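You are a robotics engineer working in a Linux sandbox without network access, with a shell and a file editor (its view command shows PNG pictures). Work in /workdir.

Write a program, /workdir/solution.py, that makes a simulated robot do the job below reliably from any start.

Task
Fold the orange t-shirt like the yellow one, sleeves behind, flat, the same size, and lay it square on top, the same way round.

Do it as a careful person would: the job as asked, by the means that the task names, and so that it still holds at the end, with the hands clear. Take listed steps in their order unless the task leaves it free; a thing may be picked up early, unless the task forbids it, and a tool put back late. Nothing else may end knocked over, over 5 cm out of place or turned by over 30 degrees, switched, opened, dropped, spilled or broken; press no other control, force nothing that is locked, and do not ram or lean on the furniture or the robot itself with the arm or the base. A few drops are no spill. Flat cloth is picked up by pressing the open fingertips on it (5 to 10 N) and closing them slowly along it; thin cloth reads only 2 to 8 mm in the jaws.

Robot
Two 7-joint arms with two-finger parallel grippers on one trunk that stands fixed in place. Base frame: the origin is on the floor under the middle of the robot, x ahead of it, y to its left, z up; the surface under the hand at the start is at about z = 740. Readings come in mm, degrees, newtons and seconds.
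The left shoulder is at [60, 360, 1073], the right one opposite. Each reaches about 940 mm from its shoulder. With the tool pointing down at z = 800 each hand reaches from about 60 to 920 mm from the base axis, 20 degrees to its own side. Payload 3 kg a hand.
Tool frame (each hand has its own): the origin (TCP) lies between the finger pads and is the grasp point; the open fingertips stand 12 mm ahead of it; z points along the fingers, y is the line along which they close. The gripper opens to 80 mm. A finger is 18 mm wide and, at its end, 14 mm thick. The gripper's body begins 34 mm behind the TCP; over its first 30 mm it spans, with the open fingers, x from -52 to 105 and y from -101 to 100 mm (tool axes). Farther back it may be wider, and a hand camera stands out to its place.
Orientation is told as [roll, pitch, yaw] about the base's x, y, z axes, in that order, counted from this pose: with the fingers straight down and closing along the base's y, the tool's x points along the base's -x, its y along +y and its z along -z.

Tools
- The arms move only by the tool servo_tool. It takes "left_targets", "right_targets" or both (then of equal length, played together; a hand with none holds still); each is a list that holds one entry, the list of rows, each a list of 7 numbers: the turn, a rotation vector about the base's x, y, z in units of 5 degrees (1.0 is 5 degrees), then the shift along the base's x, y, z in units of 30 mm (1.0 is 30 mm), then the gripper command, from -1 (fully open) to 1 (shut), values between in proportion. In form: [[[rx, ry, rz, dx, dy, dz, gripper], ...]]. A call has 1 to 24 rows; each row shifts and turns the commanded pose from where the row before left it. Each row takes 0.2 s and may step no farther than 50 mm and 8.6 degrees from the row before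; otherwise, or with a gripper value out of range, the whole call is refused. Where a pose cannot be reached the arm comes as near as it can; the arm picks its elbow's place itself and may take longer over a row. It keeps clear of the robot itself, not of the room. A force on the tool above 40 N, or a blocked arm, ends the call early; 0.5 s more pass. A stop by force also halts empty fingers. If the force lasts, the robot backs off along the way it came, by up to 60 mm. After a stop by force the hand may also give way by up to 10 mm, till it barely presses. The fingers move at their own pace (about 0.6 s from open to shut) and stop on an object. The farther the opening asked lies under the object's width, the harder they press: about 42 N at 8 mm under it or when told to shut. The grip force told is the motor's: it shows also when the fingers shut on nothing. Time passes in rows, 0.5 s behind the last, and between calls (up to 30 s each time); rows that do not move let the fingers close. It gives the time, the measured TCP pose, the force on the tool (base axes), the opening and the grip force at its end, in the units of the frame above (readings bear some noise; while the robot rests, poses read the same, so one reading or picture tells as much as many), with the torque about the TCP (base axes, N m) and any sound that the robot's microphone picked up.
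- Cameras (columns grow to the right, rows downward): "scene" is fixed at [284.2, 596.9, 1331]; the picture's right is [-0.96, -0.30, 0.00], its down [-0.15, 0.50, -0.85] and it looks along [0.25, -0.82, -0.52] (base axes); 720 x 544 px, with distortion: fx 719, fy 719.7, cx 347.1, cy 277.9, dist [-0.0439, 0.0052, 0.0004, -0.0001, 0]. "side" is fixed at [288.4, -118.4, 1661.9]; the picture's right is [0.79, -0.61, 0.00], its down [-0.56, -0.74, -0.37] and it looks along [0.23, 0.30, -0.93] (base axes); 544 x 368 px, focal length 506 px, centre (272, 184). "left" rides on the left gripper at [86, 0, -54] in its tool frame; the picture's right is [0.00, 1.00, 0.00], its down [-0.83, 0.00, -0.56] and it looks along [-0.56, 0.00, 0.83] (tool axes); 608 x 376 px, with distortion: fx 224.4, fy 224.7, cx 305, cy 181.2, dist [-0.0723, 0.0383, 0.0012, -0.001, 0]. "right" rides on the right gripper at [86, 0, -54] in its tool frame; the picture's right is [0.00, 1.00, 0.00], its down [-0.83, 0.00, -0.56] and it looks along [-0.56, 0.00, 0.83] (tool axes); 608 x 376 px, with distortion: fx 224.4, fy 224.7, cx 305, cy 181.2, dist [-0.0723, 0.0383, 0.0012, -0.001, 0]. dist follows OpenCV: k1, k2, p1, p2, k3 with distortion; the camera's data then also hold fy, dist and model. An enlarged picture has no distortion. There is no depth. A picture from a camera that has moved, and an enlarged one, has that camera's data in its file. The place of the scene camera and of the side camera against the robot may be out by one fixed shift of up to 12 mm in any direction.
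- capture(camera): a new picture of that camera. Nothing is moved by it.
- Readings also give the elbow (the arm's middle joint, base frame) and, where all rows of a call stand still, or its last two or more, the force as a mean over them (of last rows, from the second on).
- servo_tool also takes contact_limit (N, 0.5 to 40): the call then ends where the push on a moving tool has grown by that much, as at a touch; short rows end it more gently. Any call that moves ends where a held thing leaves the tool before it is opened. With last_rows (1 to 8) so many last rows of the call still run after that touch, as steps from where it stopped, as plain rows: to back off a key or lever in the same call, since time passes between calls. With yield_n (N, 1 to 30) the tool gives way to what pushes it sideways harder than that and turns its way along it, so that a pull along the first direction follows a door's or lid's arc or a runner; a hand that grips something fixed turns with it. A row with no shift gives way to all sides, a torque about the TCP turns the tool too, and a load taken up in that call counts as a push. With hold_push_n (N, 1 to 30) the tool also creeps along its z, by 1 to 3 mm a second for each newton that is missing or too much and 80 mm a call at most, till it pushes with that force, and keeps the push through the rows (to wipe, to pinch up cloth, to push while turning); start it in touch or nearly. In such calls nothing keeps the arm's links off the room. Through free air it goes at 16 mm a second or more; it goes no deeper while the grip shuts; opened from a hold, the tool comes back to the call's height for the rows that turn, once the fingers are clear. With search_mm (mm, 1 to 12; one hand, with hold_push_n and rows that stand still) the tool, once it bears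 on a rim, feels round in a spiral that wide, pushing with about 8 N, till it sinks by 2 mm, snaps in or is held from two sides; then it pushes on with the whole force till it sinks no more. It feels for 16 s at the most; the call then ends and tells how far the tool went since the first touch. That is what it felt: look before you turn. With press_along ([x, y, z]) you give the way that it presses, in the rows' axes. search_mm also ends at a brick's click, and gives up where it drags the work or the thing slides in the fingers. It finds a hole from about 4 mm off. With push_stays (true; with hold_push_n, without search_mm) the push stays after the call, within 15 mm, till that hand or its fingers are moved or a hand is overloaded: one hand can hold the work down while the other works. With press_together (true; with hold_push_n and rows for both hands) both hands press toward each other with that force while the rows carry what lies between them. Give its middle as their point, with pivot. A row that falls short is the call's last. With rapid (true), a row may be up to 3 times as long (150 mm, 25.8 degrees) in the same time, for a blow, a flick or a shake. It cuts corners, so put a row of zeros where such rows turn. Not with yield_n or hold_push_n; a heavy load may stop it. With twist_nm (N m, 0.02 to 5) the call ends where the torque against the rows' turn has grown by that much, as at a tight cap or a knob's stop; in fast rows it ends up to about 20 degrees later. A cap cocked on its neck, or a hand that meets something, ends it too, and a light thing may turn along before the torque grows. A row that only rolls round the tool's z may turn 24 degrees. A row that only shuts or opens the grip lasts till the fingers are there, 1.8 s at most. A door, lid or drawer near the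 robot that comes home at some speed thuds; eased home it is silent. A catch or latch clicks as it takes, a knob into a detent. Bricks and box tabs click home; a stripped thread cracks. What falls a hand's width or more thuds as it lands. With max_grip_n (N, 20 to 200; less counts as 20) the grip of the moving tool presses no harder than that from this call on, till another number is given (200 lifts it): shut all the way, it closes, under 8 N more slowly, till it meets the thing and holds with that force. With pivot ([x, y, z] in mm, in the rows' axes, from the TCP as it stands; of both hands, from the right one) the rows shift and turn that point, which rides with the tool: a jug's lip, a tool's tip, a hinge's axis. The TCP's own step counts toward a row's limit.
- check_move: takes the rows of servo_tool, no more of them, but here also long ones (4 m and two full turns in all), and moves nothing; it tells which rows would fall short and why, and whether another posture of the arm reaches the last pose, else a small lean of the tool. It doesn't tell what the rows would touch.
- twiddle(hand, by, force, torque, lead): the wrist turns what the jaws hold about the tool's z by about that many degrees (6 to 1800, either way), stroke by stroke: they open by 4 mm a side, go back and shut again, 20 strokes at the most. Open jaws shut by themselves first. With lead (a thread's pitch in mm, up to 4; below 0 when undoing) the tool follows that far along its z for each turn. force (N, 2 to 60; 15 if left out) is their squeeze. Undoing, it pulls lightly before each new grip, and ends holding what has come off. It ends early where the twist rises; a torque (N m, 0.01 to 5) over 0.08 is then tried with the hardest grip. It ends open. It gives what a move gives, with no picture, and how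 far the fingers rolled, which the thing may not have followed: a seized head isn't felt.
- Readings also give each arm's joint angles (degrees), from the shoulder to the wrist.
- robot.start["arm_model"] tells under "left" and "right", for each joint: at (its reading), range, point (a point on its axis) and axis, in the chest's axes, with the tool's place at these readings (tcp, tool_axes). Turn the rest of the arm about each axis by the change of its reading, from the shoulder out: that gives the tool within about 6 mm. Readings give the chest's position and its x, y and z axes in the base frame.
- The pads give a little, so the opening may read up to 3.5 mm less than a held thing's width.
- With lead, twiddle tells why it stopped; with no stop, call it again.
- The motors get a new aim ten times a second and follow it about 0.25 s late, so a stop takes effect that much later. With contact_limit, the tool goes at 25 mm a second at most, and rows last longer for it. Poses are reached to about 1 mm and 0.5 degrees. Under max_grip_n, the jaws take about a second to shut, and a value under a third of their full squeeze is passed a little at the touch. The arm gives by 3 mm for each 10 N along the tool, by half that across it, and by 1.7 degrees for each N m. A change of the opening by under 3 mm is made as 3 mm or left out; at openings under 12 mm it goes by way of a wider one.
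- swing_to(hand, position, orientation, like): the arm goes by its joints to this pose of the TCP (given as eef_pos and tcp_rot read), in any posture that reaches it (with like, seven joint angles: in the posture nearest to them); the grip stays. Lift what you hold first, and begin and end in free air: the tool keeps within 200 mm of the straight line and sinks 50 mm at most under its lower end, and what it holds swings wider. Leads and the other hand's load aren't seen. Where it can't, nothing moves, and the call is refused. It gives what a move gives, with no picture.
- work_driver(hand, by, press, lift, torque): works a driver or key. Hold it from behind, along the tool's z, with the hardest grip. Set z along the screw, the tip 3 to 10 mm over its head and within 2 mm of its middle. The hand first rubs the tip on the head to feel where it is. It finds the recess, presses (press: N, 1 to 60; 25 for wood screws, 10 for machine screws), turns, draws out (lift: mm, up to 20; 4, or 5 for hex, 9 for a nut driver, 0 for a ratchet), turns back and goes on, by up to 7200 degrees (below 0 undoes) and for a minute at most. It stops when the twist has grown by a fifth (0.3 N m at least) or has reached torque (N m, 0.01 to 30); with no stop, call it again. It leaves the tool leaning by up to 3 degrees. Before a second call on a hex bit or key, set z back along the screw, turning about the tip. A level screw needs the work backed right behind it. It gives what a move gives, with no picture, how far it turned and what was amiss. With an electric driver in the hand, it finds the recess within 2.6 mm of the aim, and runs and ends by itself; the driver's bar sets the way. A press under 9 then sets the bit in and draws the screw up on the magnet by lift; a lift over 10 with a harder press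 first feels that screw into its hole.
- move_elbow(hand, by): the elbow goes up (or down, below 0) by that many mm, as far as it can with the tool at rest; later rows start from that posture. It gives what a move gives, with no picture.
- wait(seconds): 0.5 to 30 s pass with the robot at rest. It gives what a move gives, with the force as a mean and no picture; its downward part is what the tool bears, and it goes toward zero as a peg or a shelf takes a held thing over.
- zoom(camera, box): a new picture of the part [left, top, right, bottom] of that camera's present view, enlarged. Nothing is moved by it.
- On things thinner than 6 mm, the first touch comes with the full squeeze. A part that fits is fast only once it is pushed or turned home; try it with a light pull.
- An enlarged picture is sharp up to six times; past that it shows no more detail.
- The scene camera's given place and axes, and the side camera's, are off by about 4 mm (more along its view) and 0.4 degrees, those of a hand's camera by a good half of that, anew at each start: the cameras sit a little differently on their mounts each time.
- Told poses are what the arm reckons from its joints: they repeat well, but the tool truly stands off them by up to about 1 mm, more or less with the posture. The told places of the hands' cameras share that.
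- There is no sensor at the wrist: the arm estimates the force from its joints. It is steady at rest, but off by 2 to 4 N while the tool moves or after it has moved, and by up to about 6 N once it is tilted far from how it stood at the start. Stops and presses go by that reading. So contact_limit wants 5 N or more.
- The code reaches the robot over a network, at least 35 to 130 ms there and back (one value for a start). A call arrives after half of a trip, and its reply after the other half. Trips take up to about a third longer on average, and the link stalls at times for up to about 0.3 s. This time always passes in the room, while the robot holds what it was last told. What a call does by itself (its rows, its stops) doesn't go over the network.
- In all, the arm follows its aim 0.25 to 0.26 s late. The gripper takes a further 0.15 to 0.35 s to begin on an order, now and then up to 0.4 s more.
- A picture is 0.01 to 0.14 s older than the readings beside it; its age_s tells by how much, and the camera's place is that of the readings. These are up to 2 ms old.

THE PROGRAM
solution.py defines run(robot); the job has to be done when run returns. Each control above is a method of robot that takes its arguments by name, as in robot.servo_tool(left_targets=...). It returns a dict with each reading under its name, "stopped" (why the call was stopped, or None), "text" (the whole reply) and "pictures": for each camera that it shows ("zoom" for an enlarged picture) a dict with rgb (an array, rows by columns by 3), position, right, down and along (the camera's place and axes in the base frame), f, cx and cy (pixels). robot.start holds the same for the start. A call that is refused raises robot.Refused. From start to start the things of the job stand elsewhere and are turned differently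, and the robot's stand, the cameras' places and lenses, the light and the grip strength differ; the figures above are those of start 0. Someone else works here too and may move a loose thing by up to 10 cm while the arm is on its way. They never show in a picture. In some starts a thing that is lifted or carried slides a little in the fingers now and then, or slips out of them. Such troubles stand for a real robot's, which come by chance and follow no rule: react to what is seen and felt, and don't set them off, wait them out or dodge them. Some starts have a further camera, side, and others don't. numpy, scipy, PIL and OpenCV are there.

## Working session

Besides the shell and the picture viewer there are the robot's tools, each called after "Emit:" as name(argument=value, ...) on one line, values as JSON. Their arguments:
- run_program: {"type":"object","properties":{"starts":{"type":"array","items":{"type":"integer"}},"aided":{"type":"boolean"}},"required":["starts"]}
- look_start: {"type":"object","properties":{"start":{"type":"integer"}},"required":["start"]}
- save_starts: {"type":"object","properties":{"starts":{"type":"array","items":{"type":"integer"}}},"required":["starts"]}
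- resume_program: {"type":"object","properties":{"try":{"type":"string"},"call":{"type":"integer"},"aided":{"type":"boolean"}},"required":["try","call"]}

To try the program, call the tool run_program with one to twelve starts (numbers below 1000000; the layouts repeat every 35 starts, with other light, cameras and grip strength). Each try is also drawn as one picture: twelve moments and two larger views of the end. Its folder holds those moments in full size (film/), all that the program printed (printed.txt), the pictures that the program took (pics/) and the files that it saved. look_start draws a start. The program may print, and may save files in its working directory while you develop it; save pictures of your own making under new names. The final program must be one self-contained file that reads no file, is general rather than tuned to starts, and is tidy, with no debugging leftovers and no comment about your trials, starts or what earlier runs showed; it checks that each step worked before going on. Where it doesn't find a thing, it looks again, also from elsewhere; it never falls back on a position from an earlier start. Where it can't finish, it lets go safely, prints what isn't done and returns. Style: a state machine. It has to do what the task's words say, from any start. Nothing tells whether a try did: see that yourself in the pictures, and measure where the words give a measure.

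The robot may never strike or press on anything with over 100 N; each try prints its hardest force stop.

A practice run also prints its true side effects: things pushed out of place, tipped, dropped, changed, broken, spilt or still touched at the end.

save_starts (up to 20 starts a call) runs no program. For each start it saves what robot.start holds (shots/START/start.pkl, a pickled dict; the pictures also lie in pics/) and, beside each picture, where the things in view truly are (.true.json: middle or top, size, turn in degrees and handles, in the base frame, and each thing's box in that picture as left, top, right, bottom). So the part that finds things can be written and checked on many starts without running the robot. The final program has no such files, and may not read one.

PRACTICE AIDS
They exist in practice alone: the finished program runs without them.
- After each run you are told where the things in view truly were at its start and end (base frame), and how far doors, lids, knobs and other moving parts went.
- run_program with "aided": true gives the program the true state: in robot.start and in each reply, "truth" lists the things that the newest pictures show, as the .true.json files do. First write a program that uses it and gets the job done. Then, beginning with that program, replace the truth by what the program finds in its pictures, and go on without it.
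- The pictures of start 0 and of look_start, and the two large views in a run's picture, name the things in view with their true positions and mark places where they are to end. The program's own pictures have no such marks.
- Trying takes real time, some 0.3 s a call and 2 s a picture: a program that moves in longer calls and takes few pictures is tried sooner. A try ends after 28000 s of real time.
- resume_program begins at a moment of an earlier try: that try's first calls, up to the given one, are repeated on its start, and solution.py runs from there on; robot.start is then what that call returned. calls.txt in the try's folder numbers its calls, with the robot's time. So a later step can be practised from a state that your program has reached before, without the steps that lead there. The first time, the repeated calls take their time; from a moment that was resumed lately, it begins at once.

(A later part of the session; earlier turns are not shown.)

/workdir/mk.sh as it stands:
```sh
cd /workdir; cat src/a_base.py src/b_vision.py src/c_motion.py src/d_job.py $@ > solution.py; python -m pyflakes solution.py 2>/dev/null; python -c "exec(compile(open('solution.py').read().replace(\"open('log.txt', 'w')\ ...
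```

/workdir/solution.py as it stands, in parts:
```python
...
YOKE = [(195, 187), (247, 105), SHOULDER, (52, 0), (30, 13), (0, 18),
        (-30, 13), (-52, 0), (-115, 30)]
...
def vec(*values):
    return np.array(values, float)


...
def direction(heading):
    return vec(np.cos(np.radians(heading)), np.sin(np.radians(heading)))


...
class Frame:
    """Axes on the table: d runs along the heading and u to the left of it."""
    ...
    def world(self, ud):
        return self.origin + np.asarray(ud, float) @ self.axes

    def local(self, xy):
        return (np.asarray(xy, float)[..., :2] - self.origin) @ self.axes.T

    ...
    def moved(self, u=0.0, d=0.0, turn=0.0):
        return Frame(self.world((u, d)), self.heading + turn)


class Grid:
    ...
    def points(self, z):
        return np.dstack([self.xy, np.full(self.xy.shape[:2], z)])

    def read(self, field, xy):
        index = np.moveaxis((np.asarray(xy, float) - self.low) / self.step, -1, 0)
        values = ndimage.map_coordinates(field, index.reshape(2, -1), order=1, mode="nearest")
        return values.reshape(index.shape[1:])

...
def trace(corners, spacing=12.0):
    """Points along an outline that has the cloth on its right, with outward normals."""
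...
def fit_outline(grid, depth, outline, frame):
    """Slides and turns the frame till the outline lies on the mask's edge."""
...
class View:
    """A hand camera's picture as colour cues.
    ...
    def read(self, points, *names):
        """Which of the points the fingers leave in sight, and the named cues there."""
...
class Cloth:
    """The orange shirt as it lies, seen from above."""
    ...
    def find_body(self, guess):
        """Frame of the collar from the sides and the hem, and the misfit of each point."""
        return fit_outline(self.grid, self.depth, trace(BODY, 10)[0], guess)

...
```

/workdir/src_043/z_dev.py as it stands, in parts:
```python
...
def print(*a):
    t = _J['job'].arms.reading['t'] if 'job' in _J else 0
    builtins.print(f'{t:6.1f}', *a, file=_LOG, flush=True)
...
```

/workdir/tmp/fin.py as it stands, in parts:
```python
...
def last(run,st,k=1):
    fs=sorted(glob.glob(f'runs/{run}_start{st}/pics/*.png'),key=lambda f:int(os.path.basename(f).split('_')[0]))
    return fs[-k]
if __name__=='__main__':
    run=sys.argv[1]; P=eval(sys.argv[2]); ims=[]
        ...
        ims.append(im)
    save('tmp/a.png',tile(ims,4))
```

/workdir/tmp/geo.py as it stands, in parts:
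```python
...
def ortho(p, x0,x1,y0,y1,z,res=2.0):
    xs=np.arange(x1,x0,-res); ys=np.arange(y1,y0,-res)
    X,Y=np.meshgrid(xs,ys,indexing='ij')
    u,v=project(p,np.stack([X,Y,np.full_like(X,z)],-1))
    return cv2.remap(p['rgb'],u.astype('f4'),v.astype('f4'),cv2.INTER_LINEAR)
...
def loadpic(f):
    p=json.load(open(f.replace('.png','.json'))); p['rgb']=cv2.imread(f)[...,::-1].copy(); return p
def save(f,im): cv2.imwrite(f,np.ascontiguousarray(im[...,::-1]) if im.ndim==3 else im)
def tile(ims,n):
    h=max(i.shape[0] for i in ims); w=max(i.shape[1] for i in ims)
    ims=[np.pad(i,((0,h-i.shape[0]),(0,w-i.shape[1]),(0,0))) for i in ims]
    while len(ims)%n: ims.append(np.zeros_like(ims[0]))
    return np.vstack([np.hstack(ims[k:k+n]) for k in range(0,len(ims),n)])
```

```bash
cd /workdir && cat src/a_base.py | sed -n 40,400p; cat src/b_vision.py
```

```text
class Trouble(Exception):
    """A step did not work."""


class Bump(Trouble):
    """A move was stopped by force."""


class Spoilt(Trouble):
    """The shirt lies so that the step cannot be tried again."""


# ---------------------------------------------------------------- geometry

def vec(*values):
    return np.array(values, float)


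def unit(v):
    return np.asarray(v, float) / np.linalg.norm(v)


def rot(roll=0.0, pitch=0.0, yaw=0.0):
    return Rotation.from_euler("xyz", [roll, pitch, yaw], degrees=True)


def heading_of(v):
    return float(np.degrees(np.arctan2(v[1], v[0])))


def direction(heading):
    return vec(np.cos(np.radians(heading)), np.sin(np.radians(heading)))


def wrap(angle, about=0.0, period=360.0):
    return (angle - about + period / 2) % period - period / 2 + about


class Frame:
    """Axes on the table: d runs along the heading and u to the left of it."""

    def __init__(self, origin, heading):
        self.origin = np.array(origin[:2], float)
        self.heading = float(heading)
        self.axes = np.array([direction(heading + 90), direction(heading)])

    def world(self, ud):
        return self.origin + np.asarray(ud, float) @ self.axes

    def local(self, xy):
        return (np.asarray(xy, float)[..., :2] - self.origin) @ self.axes.T

    def at(self, u, d, z):
        return vec(*self.world((u, d)), z)

    def moved(self, u=0.0, d=0.0, turn=0.0):
        return Frame(self.world((u, d)), self.heading + turn)


class Grid:
    """A level raster of points in the base frame."""

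    def __init__(self, low, high, step):
        self.low, self.step = vec(*low), step
        ranges = [np.arange(a, b, step) for a, b in zip(low, high)]
        self.xy = np.stack(np.meshgrid(*ranges, indexing="ij"), -1).astype(float)

    @classmethod
    def around(cls, centre, radius, step=2.0):
        return cls(vec(*centre[:2]) - radius, vec(*centre[:2]) + radius, step)

    def points(self, z):
        return np.dstack([self.xy, np.full(self.xy.shape[:2], z)])

    def read(self, field, xy):
        index = np.moveaxis((np.asarray(xy, float) - self.low) / self.step, -1, 0)
        values = ndimage.map_coordinates(field, index.reshape(2, -1), order=1, mode="nearest")
        return values.reshape(index.shape[1:])

    def depth(self, mask):
        """Signed distance to the mask's outline, positive inside."""
        inside, outside = (cv2.distanceTransform(np.uint8(m), cv2.DIST_L2, 5)
                           for m in (mask, ~mask))
        return np.clip(np.where(mask, inside - 0.5, 0.5 - outside), -1e3, 1e3) * self.step

    def area(self, mask):
        return np.count_nonzero(mask) * self.step ** 2


def opened(mask, size):
    kernel = cv2.getStructuringElement(cv2.MORPH_ELLIPSE, (size, size))
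    return cv2.morphologyEx(np.uint8(mask), cv2.MORPH_OPEN, kernel) > 0


def grown(mask, size):
    kernel = cv2.getStructuringElement(cv2.MORPH_ELLIPSE, (size, size))
    return cv2.dilate(np.uint8(mask), kernel) > 0


def largest(mask):
    labels, count = ndimage.label(mask)
    if count == 0:
        return mask
    return labels == 1 + np.argmax(np.bincount(labels.ravel())[1:])


def hull(mask):
    filled = np.zeros(mask.shape, np.uint8)
    if mask.any():
        cv2.fillConvexPoly(filled, cv2.convexHull(cv2.findNonZero(np.uint8(mask))), 1)
    return filled > 0


def box_of(points, heading):
    """The tightest rectangle: a frame at its middle, near the heading; width; length."""
    angle = cv2.minAreaRect(np.float32(points))[2]
    frame = Frame(points[0], wrap(angle, heading, 90))
    local = frame.local(points)
    low, high = local.min(0), local.max(0)
    return frame.moved(*(low + high) / 2), *(high - low)


def trace(corners, spacing=12.0):
    """Points along an outline that has the cloth on its right, with outward normals."""
    points, normals = [], []
    for a, b in zip(np.array(corners[:-1], float), np.array(corners[1:], float)):
        count = max(1, round(np.linalg.norm(b - a) / spacing))
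        along = unit(b - a)
        points += [a + (b - a) * (k + 0.5) / count for k in range(count)]
        normals += [(-along[1], along[0])] * count
    return np.array(points), np.array(normals)


def fit_outline(grid, depth, outline, frame):
    """Slides and turns the frame till the outline lies on the mask's edge."""
    def misfit(change):
        return grid.read(depth, frame.moved(*change).world(outline))

    best = optimize.least_squares(misfit, np.zeros(3), loss="cauchy", f_scale=4.0,
                                  x_scale=(1, 1, 0.3))
    return frame.moved(*best.x), np.abs(best.fun)


# ---------------------------------------------------------------- vision

class View:
    """A hand camera's picture as colour cues.

    red is 0 for wood and for grey things, high for orange and low for yellow and green;
    warm is higher for wood than for grey things, and highest for dyed cloth;
    rich is high where a warm colour is also bright, as on the table against the floor;
    orange is above 0 on the shirt as it lies on the table;
    dyed is above 0 on the shirt as it hangs before the walls, however dark it is.
    """

    def __init__(self, picture, neutral=None):
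        self.picture = picture
        smooth = cv2.GaussianBlur(np.float32(picture["rgb"]), (0, 0), 0.8)
        r, g, b = np.log(smooth + 4).transpose(2, 0, 1)
        red = r - g + 0.6 * np.maximum(b - g, -0.75)
        rich = np.log(np.maximum(smooth[..., 0] - smooth[..., 2], 4))
        self.neutral = np.median(red) if neutral is None else neutral
        red -= self.neutral
        self.cues = {"red": red, "warm": r - b, "rich": rich,
                     "orange": np.minimum.reduce([red - 0.15, (r - b - 0.7) / 2, r - 3.4]),
                     "dyed": np.minimum(r - g - self.neutral - 0.46, (r - b - 1.0) / 2)}

    def read(self, points, *names):
        """Which of the points the fingers leave in sight, and the named cues there."""
        pic = self.picture
        ray = np.asarray(points, float) - pic["position"]
        x, y, z = (ray @ np.asarray(pic[axis]) for axis in ("right", "down", "along"))
        ahead = z > 1
        x, y = x / np.where(ahead, z, 1), y / np.where(ahead, z, 1)
        r2 = x * x + y * y
        hidden = (y > 0.72) | ((y > 0.22) & (abs(x) > 0.27) & (abs(x) < 0.62 + y))
        k1, k2, p1, p2, k3 = pic.get("dist", (0, 0, 0, 0, 0))
        scale = 1 + r2 * (k1 + r2 * (k2 + r2 * k3))
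        col = pic["cx"] + pic["f"] * (x * scale + 2 * p1 * x * y + p2 * (r2 + 2 * x * x))
        row = pic["cy"] + pic.get("fy", pic["f"]) * (
            y * scale + p1 * (r2 + 2 * y * y) + 2 * p2 * x * y)
        rows, cols = pic["rgb"].shape[:2]
        seen = (ahead & ~hidden & (r2 < 3) & (col > 1) & (col < cols - 2)
                & (row > 1) & (row < rows - 2))
        return seen, *(ndimage.map_coordinates(self.cues[name], [row, col], order=1,
                                               mode="nearest") for name in names)


def is_pile(red):
    return red < -0.12


class Cloth:
    """The orange shirt as it lies, seen from above."""

    def __init__(self, view, centre, z):
        self.grid = Grid.around(centre, 400)
        seen, orange, red = view.read(self.grid.points(z), "orange", "red")
        self.orange = largest(opened(seen & (orange > 0), 3))
        self.pile = self.grid.xy[opened(seen & is_pile(red), 7)]
        self.mask = ndimage.binary_fill_holes(self.orange)
        self.face_up = self.shows_print(self.mask)
        self.area = self.grid.area(self.mask)
        self.points = self.grid.xy[self.mask]
        self.depth = self.grid.depth(self.mask)
        self.whole = not (grown(self.mask, 5) & ~ndimage.binary_erosion(seen)).any()

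    def shows_print(self, within):
        return self.grid.area(opened(within & ~self.orange, 11)) > 1200

    def middle(self):
        return (self.points.min(0) + self.points.max(0)) / 2

    def still_at(self, view, place):
        """Whether a close view shows cloth and bare table round the place as before."""
        near = np.linalg.norm(self.grid.xy - place[:2], axis=-1) < 70
        seen, orange = view.read(self.grid.points(place[2])[near], "orange")
        cloth = seen & self.orange[near] & (self.depth[near] > 10)
        bare = seen & (self.depth[near] < -25)
        changed = (cloth & (orange <= 0)) | (bare & (orange > 0))
        return changed.sum() <= 0.3 * (cloth | bare).sum()

    def find(self, shape):
        """Where a shape with one sleeve lies: frame of the collar, side of the sleeve, misfit."""
        coarse = self.grid.xy[::4, ::4][self.depth[::4, ::4] > -30]
        origins = coarse[abs(self.grid.read(self.depth, coarse)) < 30]
        points, normals = trace(shape, 24)
        probes = np.vstack([points - 10 * normals, points + 10 * normals])
        wanted = np.repeat([10.0, -10.0], len(points))
        found = []
        for side in (1, -1):
            scores = []
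            for heading in range(0, 360, 4):
                places = origins[:, None] + Frame((0, 0), heading).world(probes * (side, 1))
                cost = np.minimum(abs(self.grid.read(self.depth, places) - wanted), 15).mean(1)
                scores.append((cost.min(), heading, origins[np.argmin(cost)]))
            _, heading, origin = min(scores, key=lambda score: score[0])
            outline = trace(shape, 8)[0] * (side, 1)
            frame, errors = fit_outline(self.grid, self.depth, outline, Frame(origin, heading))
            found.append((frame, side, np.minimum(errors, 15).mean()))
        return min(found, key=lambda fit: fit[2])

    def find_body(self, guess):
        """Frame of the collar from the sides and the hem, and the misfit of each point."""
        return fit_outline(self.grid, self.depth, trace(BODY, 10)[0], guess)

    def blunt_end(self):
        """Of a shirt drawn out by its diagonal, a place at the sleeve's end and its heading."""
        centred = self.points - self.points.mean(0)
        along = np.linalg.eigh(centred.T @ centred)[1][:, 1]
        ends = []
        for way in (along, -along):
            reach = centred @ way
            ends.append((np.count_nonzero(reach > reach.max() - 60),
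                         self.points[reach > reach.max() - 36].mean(0), heading_of(way)))
        return max(ends, key=lambda end: end[0])[1:]

    def loose_corners(self):
        """Places just inside corners that stand out, with their headings; the far side first."""
        centred = self.points - self.points.mean(0)
        across = np.linalg.eigh(centred.T @ centred)[1][:, 0]
        far_side = wrap(heading_of(across), 0, 180)
        for heading in far_side + vec(0, 90, -90, 180, 45, -45, 135, -135):
            tip = self.points[np.argmax(centred @ direction(heading))]
            near = self.points[np.linalg.norm(self.points - tip, axis=1) < 45]
            yield tip + 18 * unit(near.mean(0) - tip), heading


class Table:
    """Where the table top is, and how far each place is from its edge and from things."""

    def __init__(self, views, earlier=None):
        self.grid = Grid((100, -800), (1250, 800), 4.0)
        wood, orange, yellow, sighted = np.zeros((4, *self.grid.xy.shape[:2]), bool)
        points = self.grid.points(TABLE)
        for view in views:
            seen, red, cue = view.read(points, "red", "orange")
            orange |= opened(seen & (cue > 0), 5)
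            yellow |= opened(seen & is_pile(red), 5)
            sighted |= seen
        orange = hull(largest(orange))
        for view in views:
            wood |= self.bare_wood(grown(orange, 61), *view.read(points, "red", "warm", "rich"))
        top = earlier.inland > 0 if earlier else hull(opened(wood, 7) | orange)
        covered = top & sighted & ~wood
        pile = largest(opened(covered & yellow, 15))
        # Narrow patches that are not wood are the arms' shadows.
        others = covered & ~grown(orange, 11) & ~grown(pile, 15)
        tall = opened(others, 11) & grown(opened(others, 27), 21)
        self.inland = self.grid.depth(top)
        self.room = self.grid.depth(~(tall | (grown(pile, 9) & ~wood)))
        self.headroom = self.grid.depth(~tall)
        self.shirt, self.pile = self.grid.xy[orange], self.grid.xy[pile]

    def read(self, field, xy):
        return self.grid.read(getattr(self, field), np.asarray(xy, float)[..., :2])

    @staticmethod
    def bare_wood(seed, seen, red, warm, rich):
        """The plain surface that spreads from the seed without crossing a sharp edge."""
        plain = seen & (abs(red) < 0.09)
        if np.count_nonzero(plain & seed) < 200:
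            return np.zeros_like(seen)
        for cue, lowest in ((warm, -0.3), (rich, -0.55)):
            slope = ndimage.gaussian_gradient_magnitude(cue, 1.2)
            plain = plain & (cue > np.median(cue[plain & seed]) + lowest) & (slope < 0.03)
        labels, _ = ndimage.label(opened(plain, 5))
        share = np.bincount(labels[seed], minlength=2)[1:]
        return grown(np.isin(labels, 1 + np.flatnonzero(share > 0.3 * share.max())), 5) & seen


class Square:
    """A folded shirt's outline: a frame at its middle that heads to the collar, and its size."""

    THIN_TIPS = 6.0

    def __init__(self, points):
        box = box_of(points, 0.0)[0]
        frame = max((box.moved(turn=turn) for turn in (0, 90, 180, -90)),
                    key=lambda frame: self.notch(frame.local(points)))
        self.frame = Frame(frame.world((0, self.THIN_TIPS / 2)), wrap(frame.heading))
        self.width, self.length = np.ptp(frame.local(points), axis=0) + (0, self.THIN_TIPS)

    def outside(self, xy):
        """How far the points lie outside the outline; below 0 they are inside."""
        return (abs(self.frame.local(xy)) - (self.width / 2, self.length / 2)).max(-1)

    def share_of(self, xy):
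        """The share of the points that lie on it."""
        return np.mean(self.outside(xy) < 0)

    @staticmethod
    def notch(local):
        """How far the middle of the far end lies behind the points either side of it."""
        def end(u):
            return local[abs(local[:, 0] - u) < 12, 1].max(initial=0.0)
        return min(end(52), end(-52)) - end(0) + 0.05 * (np.ptp(local[:, 1]))


Bulge = namedtuple("Bulge", "excess side line d")


class Packet:
    """The folded orange shirt's outline, in a frame at its middle."""

    def __init__(self, cloth, heading):
        self.cloth = cloth
        self.frame, self.width, self.length = box_of(cloth.points, heading)
        outline = hull(cloth.mask)
        self.face_up = cloth.shows_print(outline)
        self.filled = cloth.grid.area(outline) / (self.width * self.length)

    def matches(self, pile, within):
        return (self.face_up and self.filled > 0.82 and abs(self.width - pile.width) < within
                and abs(self.length - pile.length) < within)

    def collar_in_middle(self):
        """Whether the notch of the collar shows in the middle of the far end."""
        fits = [fit_outline(self.cloth.grid, self.cloth.depth, trace(NECK, 6)[0],
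                            self.frame.moved(u, self.length / 2, 180)) for u in (-24, 0, 24)]
        collar, errors = min(fits, key=lambda fit: fit[1].mean())
        return (errors.mean() < 4.5 and abs(self.frame.local(collar.origin)[0]) < 20
                and abs(wrap(collar.heading - self.frame.heading, 0, 180)) < 9)

    def bulge(self, pile):
        """Where a side stands out most from its own line or from the pile's, in the pile's frame."""
        local, stations = pile.frame.local(self.cloth.points), np.arange(-96, 97, 8)
        bulges = []
        for side in (1, -1):
            edge = vec(*((side * local[abs(local[:, 1] - d) < 4, 0]).max(initial=0) for d in stations))
            line = min(pile.width / 2, np.median(edge) + 2)
            excess = np.maximum(edge - line, 0.01)
            bulges.append(Bulge(excess.max(), side, line, np.average(stations, weights=excess ** 2)))
        return max(bulges)


def yellow_points(view, centre, z):
    grid = Grid.around(centre, 260, 1.5)
    seen, red, rich = view.read(grid.points(z), "red", "rich")
    pile = largest(opened(seen & is_pile(red), 7))
    if grid.area(pile) < 15000:
        return None
    top = largest(opened(pile & (rich > np.median(rich[pile]) - 0.7), 7))
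    return grid.xy[top] if not (grown(top, 5) & ~seen).any() else None


def lowest_tip(views, top, plumb):
    """The lowest tip of the cloth that hangs from top, where all views agree on cloth.

    Of two tips that hang about as low, the one nearer the plumb line is the hem corner;
    plumb is the weight of that nearness.
    """
    ranges = np.arange(-140, 141, 3.5), np.arange(-140, 141, 3.5), np.arange(-570, -140, 3.0)
    points = top + np.stack(np.meshgrid(*ranges, indexing="ij"), -1)
    solid = np.ones(points.shape[:3], bool)
    sightings = np.zeros(points.shape[:3], int)
    for view in views:
        seen, dyed = view.read(points[solid], "dyed")
        orange = seen & (dyed > 0)
        sightings[solid] += orange
        solid[solid] = orange | ~seen
    cloth = points[largest(ndimage.binary_opening(sightings * solid >= 3, np.ones((2, 2, 2))))]
    if len(cloth) < 2000:
        raise Trouble("no hanging shirt in sight")
    aside = np.linalg.norm(cloth[:, :2] - top[:2], axis=1)
    tip = cloth[np.argmin(cloth[:, 2] + plumb * aside)]
    near = cloth[np.linalg.norm(cloth - tip, axis=1) < 25]
    bottom = near[:, 2].min()
    return vec(*near[near[:, 2] < bottom + 7, :2].mean(0), bottom)
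```

```bash
cd /workdir && cat > tmp/lks.py <<'EOF'
import sys,glob,os,json
sys.path.insert(0,'tmp')
from geo import *
run,st=sys.argv[1],sys.argv[2]; a,b=eval(sys.argv[3]); res=float(sys.argv[4]); nc=int(sys.argv[5])
fs=sorted(glob.glob(f'runs/{run}_start{st}/pics/*.png'),key=lambda f:int(os.path.basename(f).split('_')[0]))
num=lambda f:int(os.path.basename(f).split('_')[0])
J={f:json.load(open(f.replace('.png','.json'))) for f in fs}
hi=[f for f in fs if ('left' in f or 'right' in f) and J[f]['position'][2]>1120 and J[f]['along'][2]<-0.6 and num(f)>0]
ns={num(f) for f in hi}
L=[f for f in hi if num(f)+1 not in ns and num(f)-1 not in ns]
ims=[]
for f in L:
    if not a<=num(f)<=b: continue
    p=loadpic(f)
    im=ortho(p,200,950,-480,420,746,res).copy()
    cv2.putText(im,os.path.basename(f)[:-4],(4,16),0,0.5,(255,255,255),2); ims.append(im)
print(len(ims))
save('tmp/a.png',tile(ims,nc))
EOF
python tmp/lks.py 043 1429 "(0,900)" 3.4 7
```

```text
40
```

View /workdir/tmp/a.png

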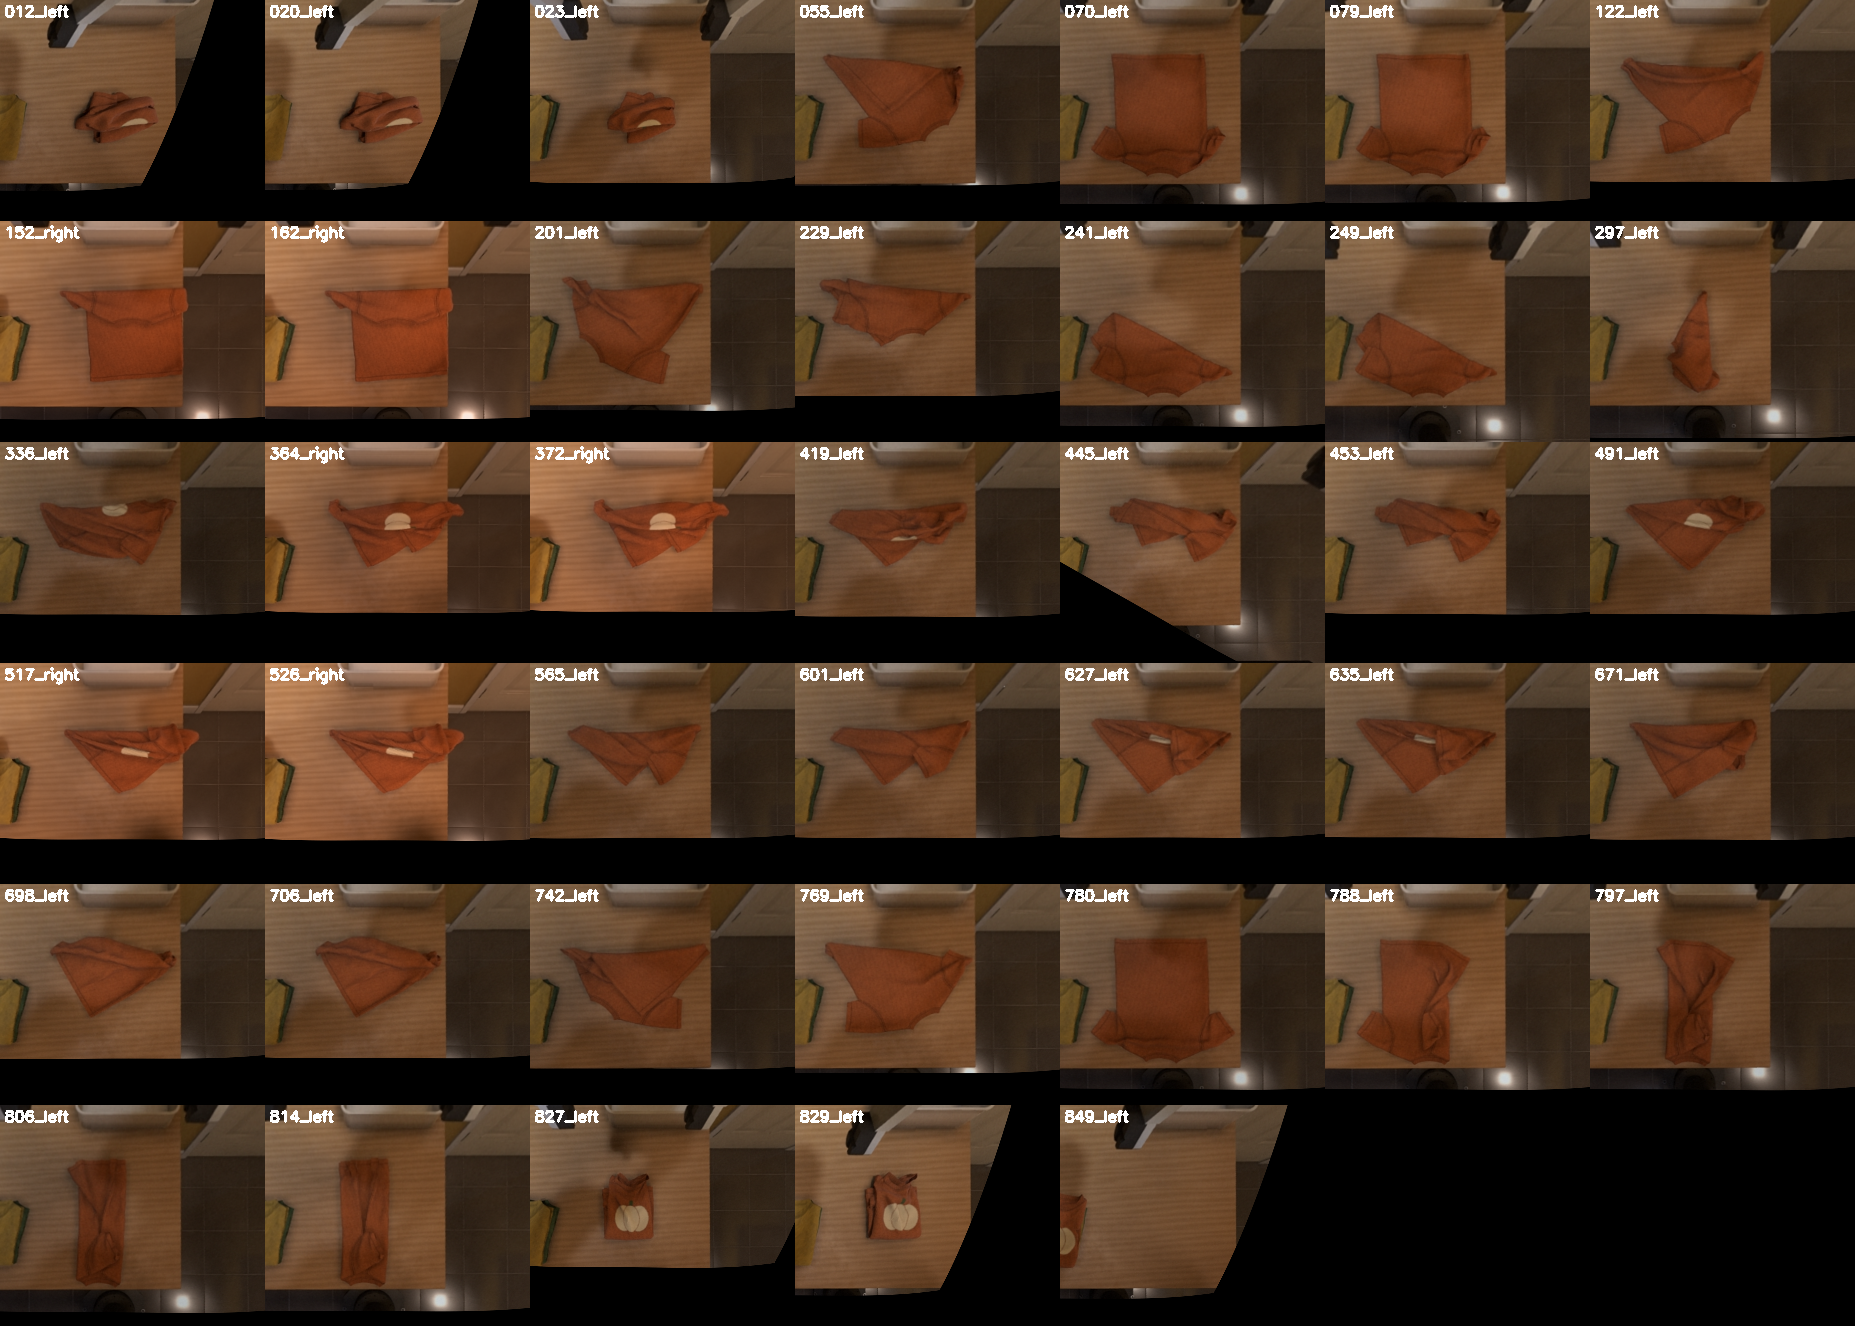

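```bash
cd /workdir && python tmp/lks.py 043 1433 "(0,1100)" 3.9 8; cp tmp/a.png tmp/b.png; python tmp/lks.py 043 1406 "(0,1100)" 3.4 7
```

```text
62
35
```

View /workdir/tmp/b.png

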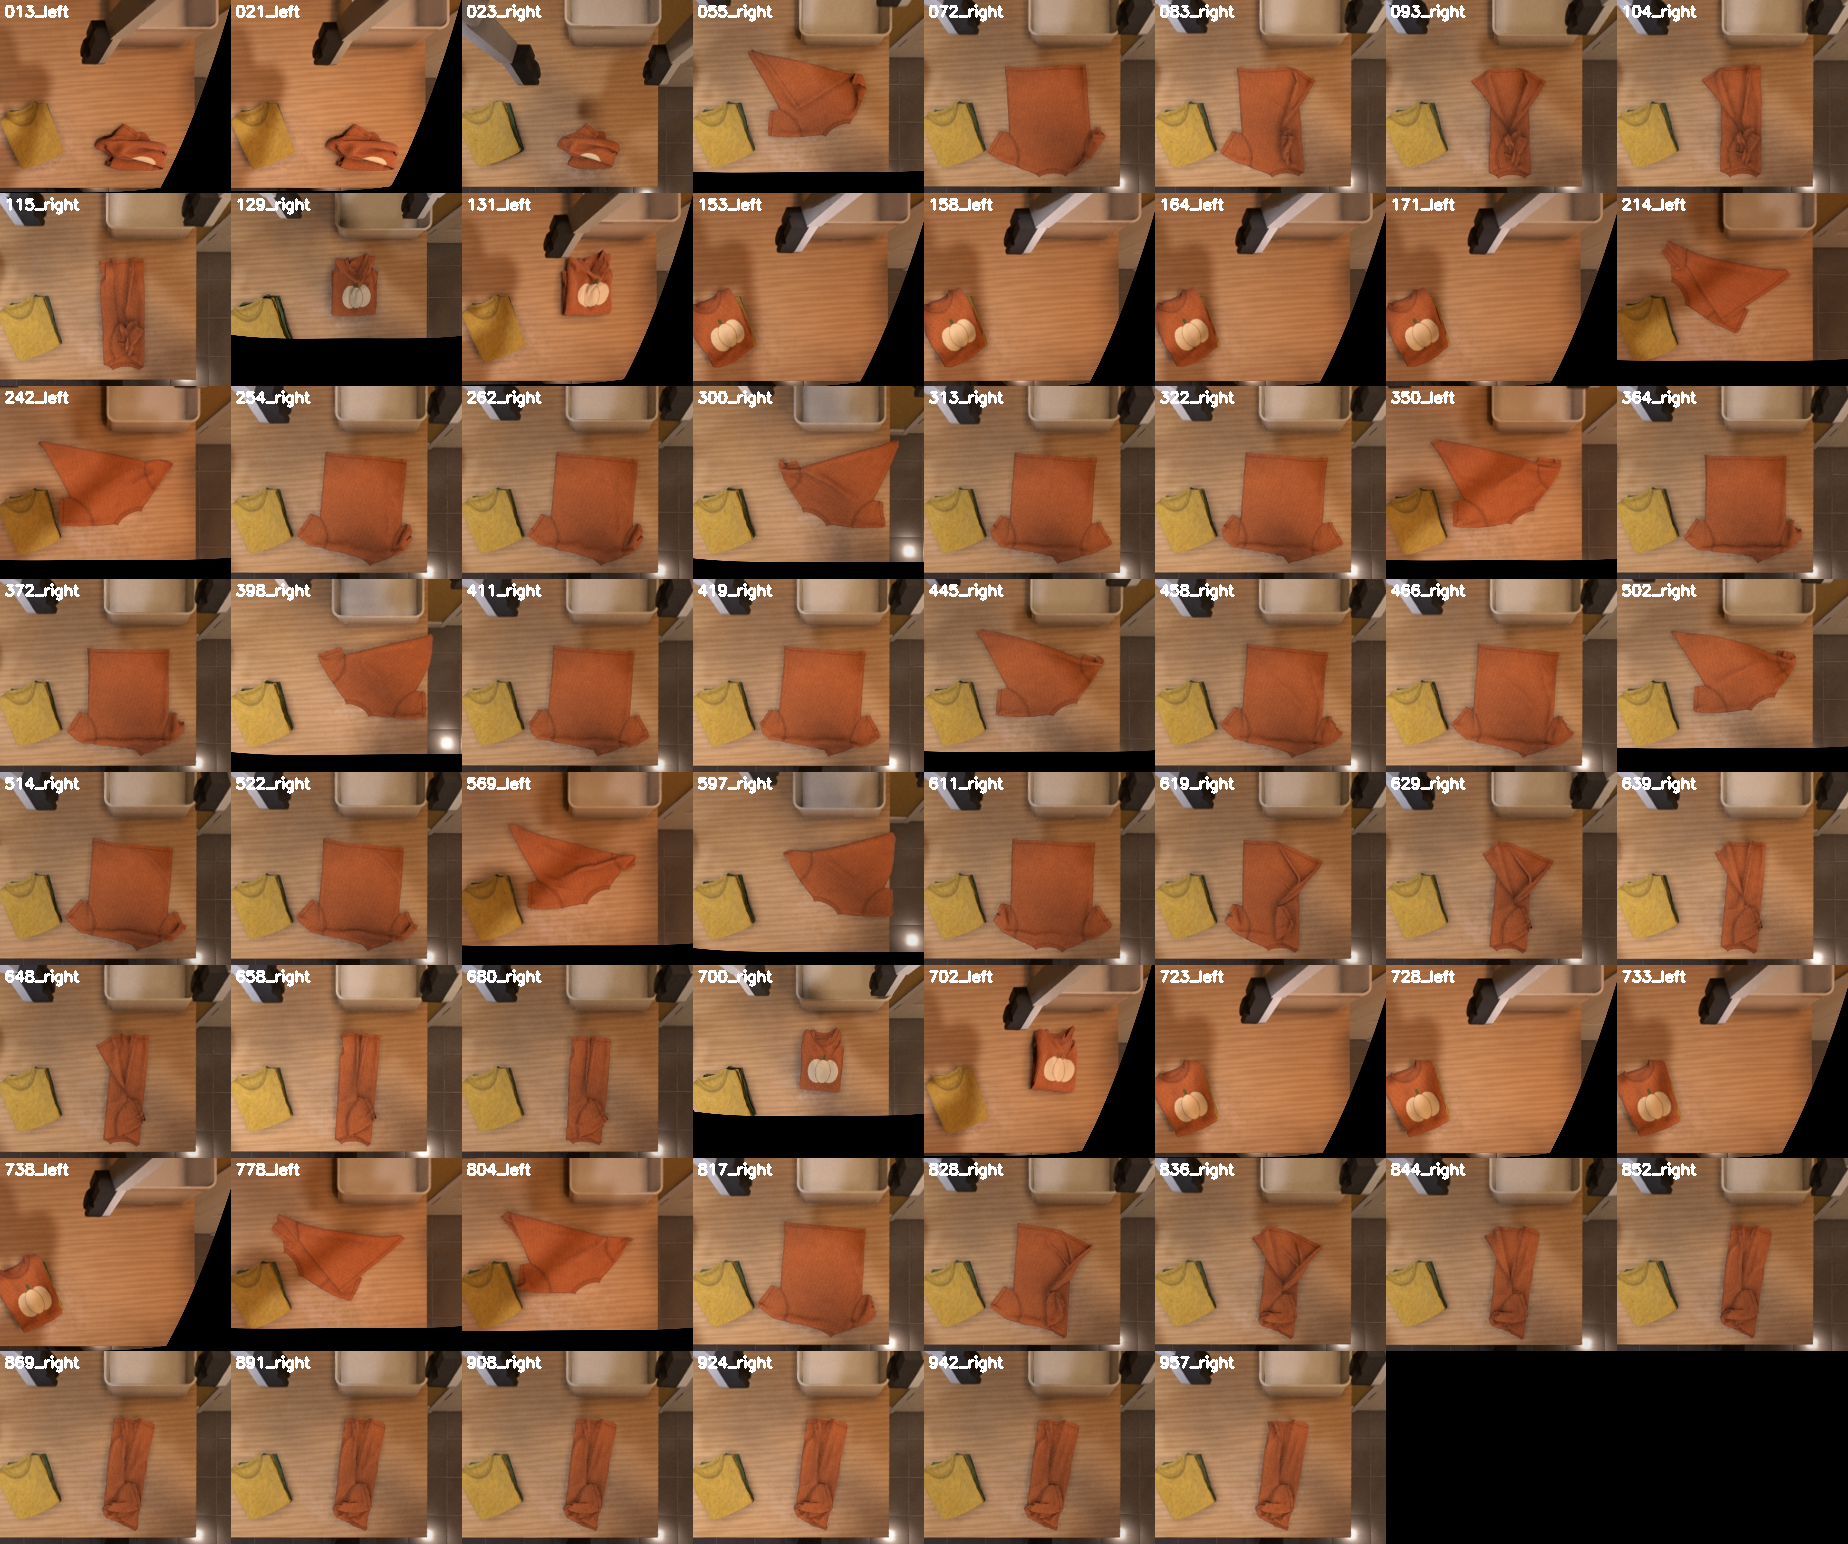

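View /workdir/tmp/a.png

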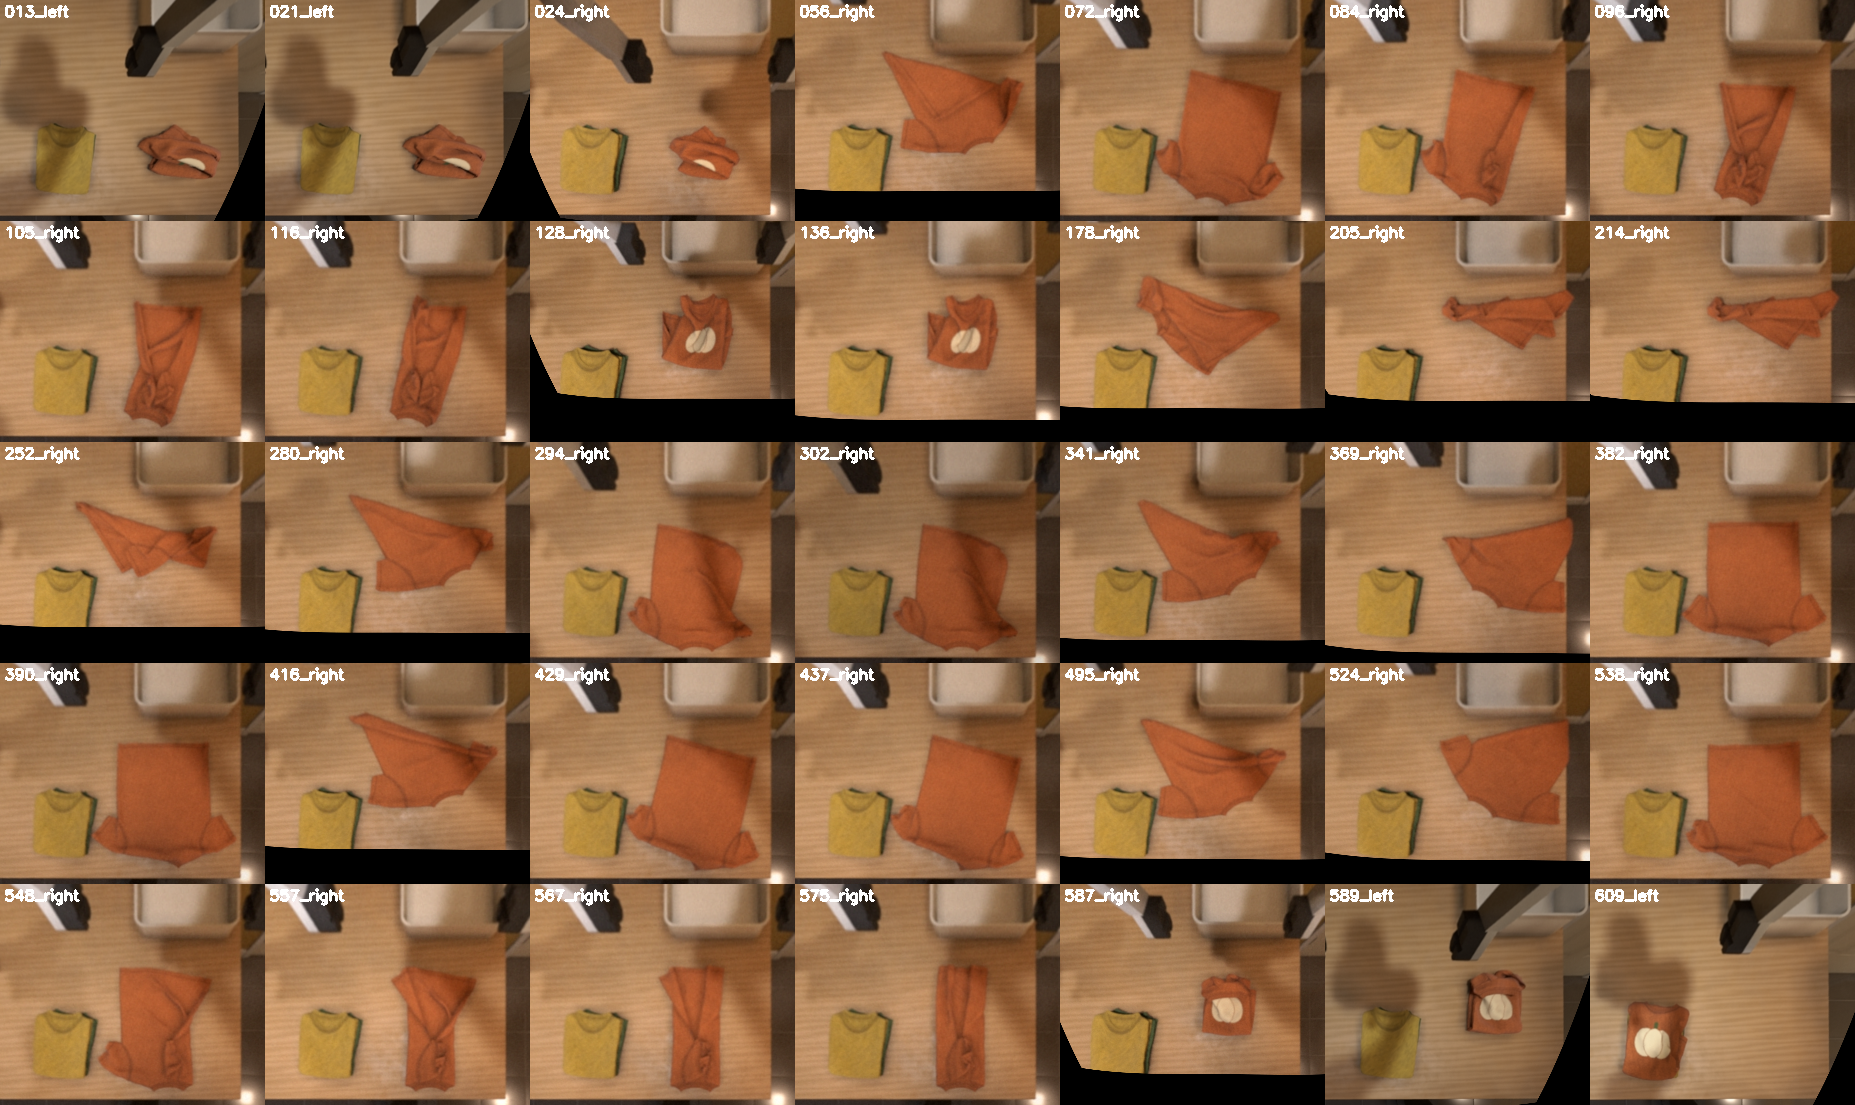

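```bash
cd /workdir && cat > tmp/pp.py <<'EOF'
import sys,glob
sys.path.insert(0,'tmp')
from geo import *
run=sys.argv[1]; L=eval(sys.argv[2]); res=float(sys.argv[3]); nc=int(sys.argv[4]); R=int(sys.argv[5]) if len(sys.argv)>5 else 170
ims=[]
for st,n,x,y,z in L:
    f=glob.glob(f'runs/{run}_start{st}/pics/{n:03d}_*.png')[0]; p=loadpic(f)
    im=ortho(p,x-R,x+R,y-R,y+R,z,res).copy()
    cv2.putText(im,f'{st} {n}',(4,16),0,0.55,(255,255,255),2); ims.append(im)
save('tmp/a.png',tile(ims,nc))
EOF
python - <<'EOF'
import glob,os,json
for st in (1419,):
    fs=sorted(glob.glob(f'/workdir/runs/043_start{st}/pics/*.json'),key=lambda f:int(os.path.basename(f).split('_')[0]))
    print([(os.path.basename(f)[:-5],[round(v) for v in json.load(open(f))['position']]) for f in fs if 'left' in f and 1190<json.load(open(f))['position'][2]<1240])
EOF
python tmp/pp.py 043 "[(1433,115,480,-80,750),(1433,129,600,-80,756),(1433,131,430,294,765),(1433,153,430,294,794),(1433,171,430,294,794),(1433,680,480,-80,750),(1433,700,600,-80,756),(1433,702,430,294,765),(1433,723,430,294,794),(1433,733,430,294,794)]" 1.0 5 180
```

```text
[('012_left', [456, 250, 1209]), ('020_left', [458, 242, 1200]), ('129_left', [459, 244, 1202]), ('152_left', [458, 244, 1229]), ('157_left', [457, 255, 1231]), ('297_left', [458, 244, 1203]), ('318_left', [458, 243, 1230]), ('537_left', [458, 243, 1199]), ('558_left', [459, 242, 1228]), ('563_left', [459, 252, 1228])]
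```

View /workdir/tmp/a.png

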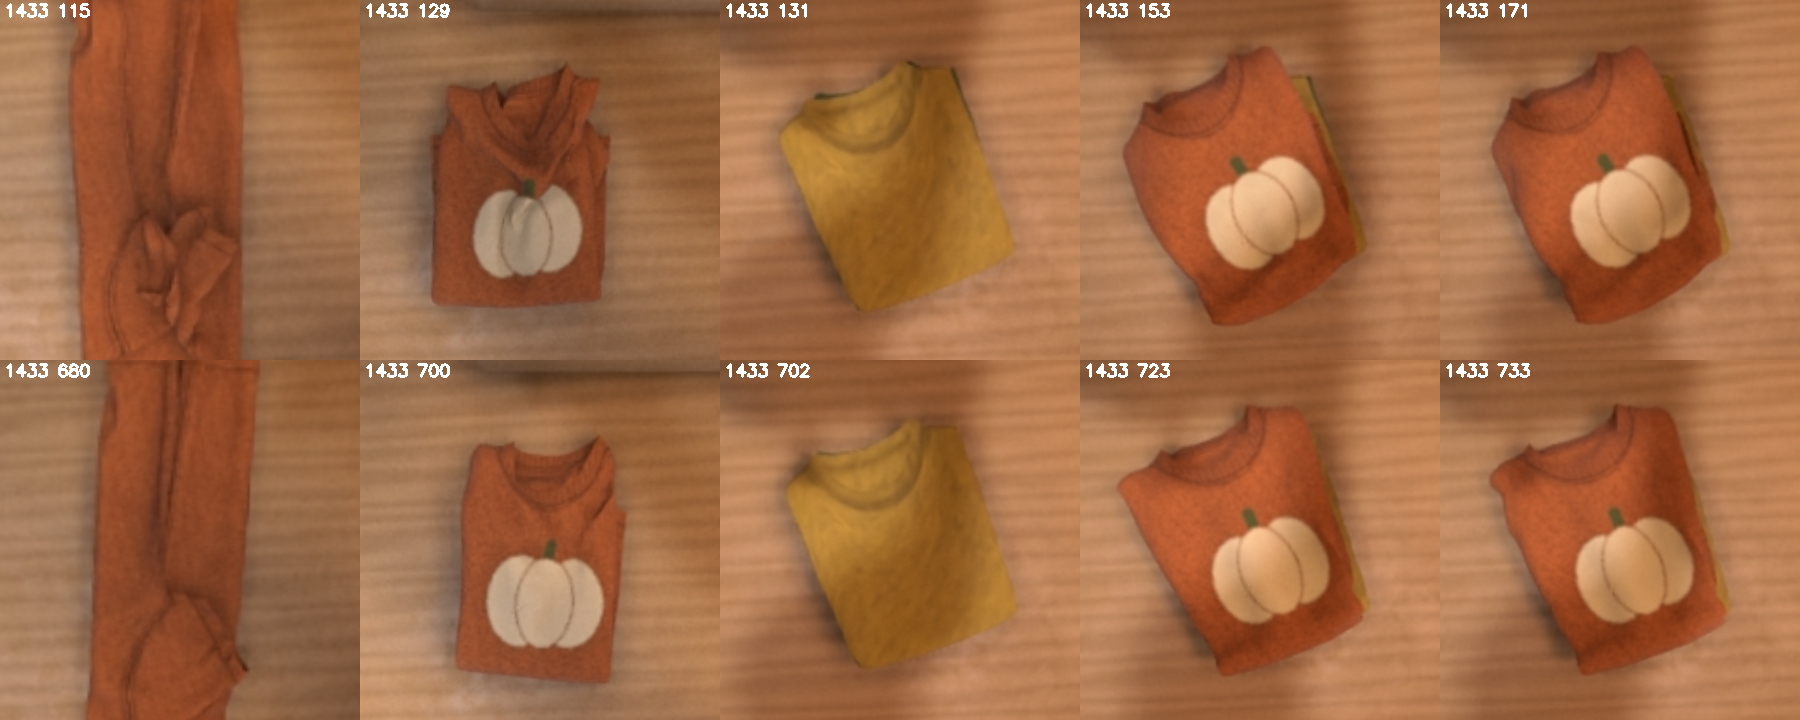

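```bash
cd /workdir && cat > tmp/tk.py <<'EOF'
import sys,glob,json
sys.path.insert(0,'tmp')
from geo import *
exec(open('solution.py').read())
def load(run,st,n):
    f=glob.glob(f'runs/{run}_start{st}/pics/{n:03d}_*.png')[0]; p=loadpic(f)
    hand=f.split('_')[-1][:-4]
    fs=sorted(glob.glob(f'runs/{run}_start{st}/pics/*_{hand}.png'))
    neutral=View(loadpic(fs[1])).neutral
    return p,View(p,neutral)
if __name__=='__main__':
  L=eval(sys.argv[1]); ims=[]
  for st,n in L:
    p,v=load('043',st,n)
    c=Cloth(v,vec(500,-50),746)
    m=c.points.mean(0)
    fr,err=min((c.find_body(Frame(m-235*direction(h),h)) for h in (-20,-10,0,10,20)),key=lambda r:r[1].mean())
    pts=trace(YOKE[2:],10)[0]
    mis=abs(c.grid.read(c.depth,fr.world(pts))).mean()
    y,e=min((fit_outline(c.grid,c.depth,pts,fr.moved(d=d)) for d in (0,25,50,75)),key=lambda r:r[1].mean())
    res=1.5; x0,x1,y0,y1=fr.origin[0]-60,fr.origin[0]+260,fr.origin[1]-290,fr.origin[1]+290
    im=ortho(p,x0,x1,y0,y1,746,res).copy()
    for F,col in ((fr,(255,255,255)),(y,(0,255,255))):
        for q in F.world(np.vstack([pts,[(146,67),(-146,67)]])): cv2.circle(im,(int((y1-q[1])/res),int((x1-q[0])/res)),1,col,-1)
    t=f'{st}/{n} m{mis:.0f} e{e.mean():.1f} {fr.local(y.origin).round()} {y.heading-fr.heading:.0f}'
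    cv2.putText(im,t,(4,16),0,0.5,(255,255,255),2); ims.append(im)
  save('tmp/a.png',tile(ims,5))
EOF
python tmp/lks.py 043 1419 "(0,1100)" 8 7 >/dev/null; python - <<'EOF'
import glob,os,json
for st in (1412,1414,1418,1419,1422,1425,1430,1432,1434):
    fs=sorted(glob.glob(f'/workdir/runs/043_start{st}/pics/*.json'),key=lambda f:int(os.path.basename(f).split('_')[0]))
    print(st,[int(os.path.basename(f).split('_')[0]) for f in fs if ('left' in f or 'right' in f) and json.load(open(f))['position'][2]>1290 and 60<int(os.path.basename(f).split('_')[0])<(80 if st!=1419 else 600)])
EOF
```

```text
1412 [67, 79]
1414 [68, 79]
1418 [71]
1419 [70, 81, 92, 103, 114, 192, 193, 195, 196, 199, 221, 222, 224, 225, 228, 243, 252, 262, 273, 282, 351, 352, 354, 355, 358, 379, 380, 382, 383, 386, 398, 401, 402, 404, 405, 407, 438, 439, 441, 442, 444, 465, 466, 468, 469, 471, 484, 494, 503, 512, 522]
1422 [69]
1425 [69, 79]
1430 [69, 79]
1432 [68, 78]
1434 [68, 79]
```

```bash
cd /workdir && python tmp/tk.py "[(1412,67),(1414,68),(1418,71),(1419,70),(1422,69),(1425,69),(1430,69),(1432,68),(1434,68),(1433,72),(1406,72),(1429,70),(1429,780),(1419,243),(1419,398),(1419,484),(1433,254),(1433,313),(1433,364),(1433,411),(1433,458),(1433,514),(1433,611),(1433,817),(1406,382),(1406,429),(1406,538)]"
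```

```text
(no output)
```

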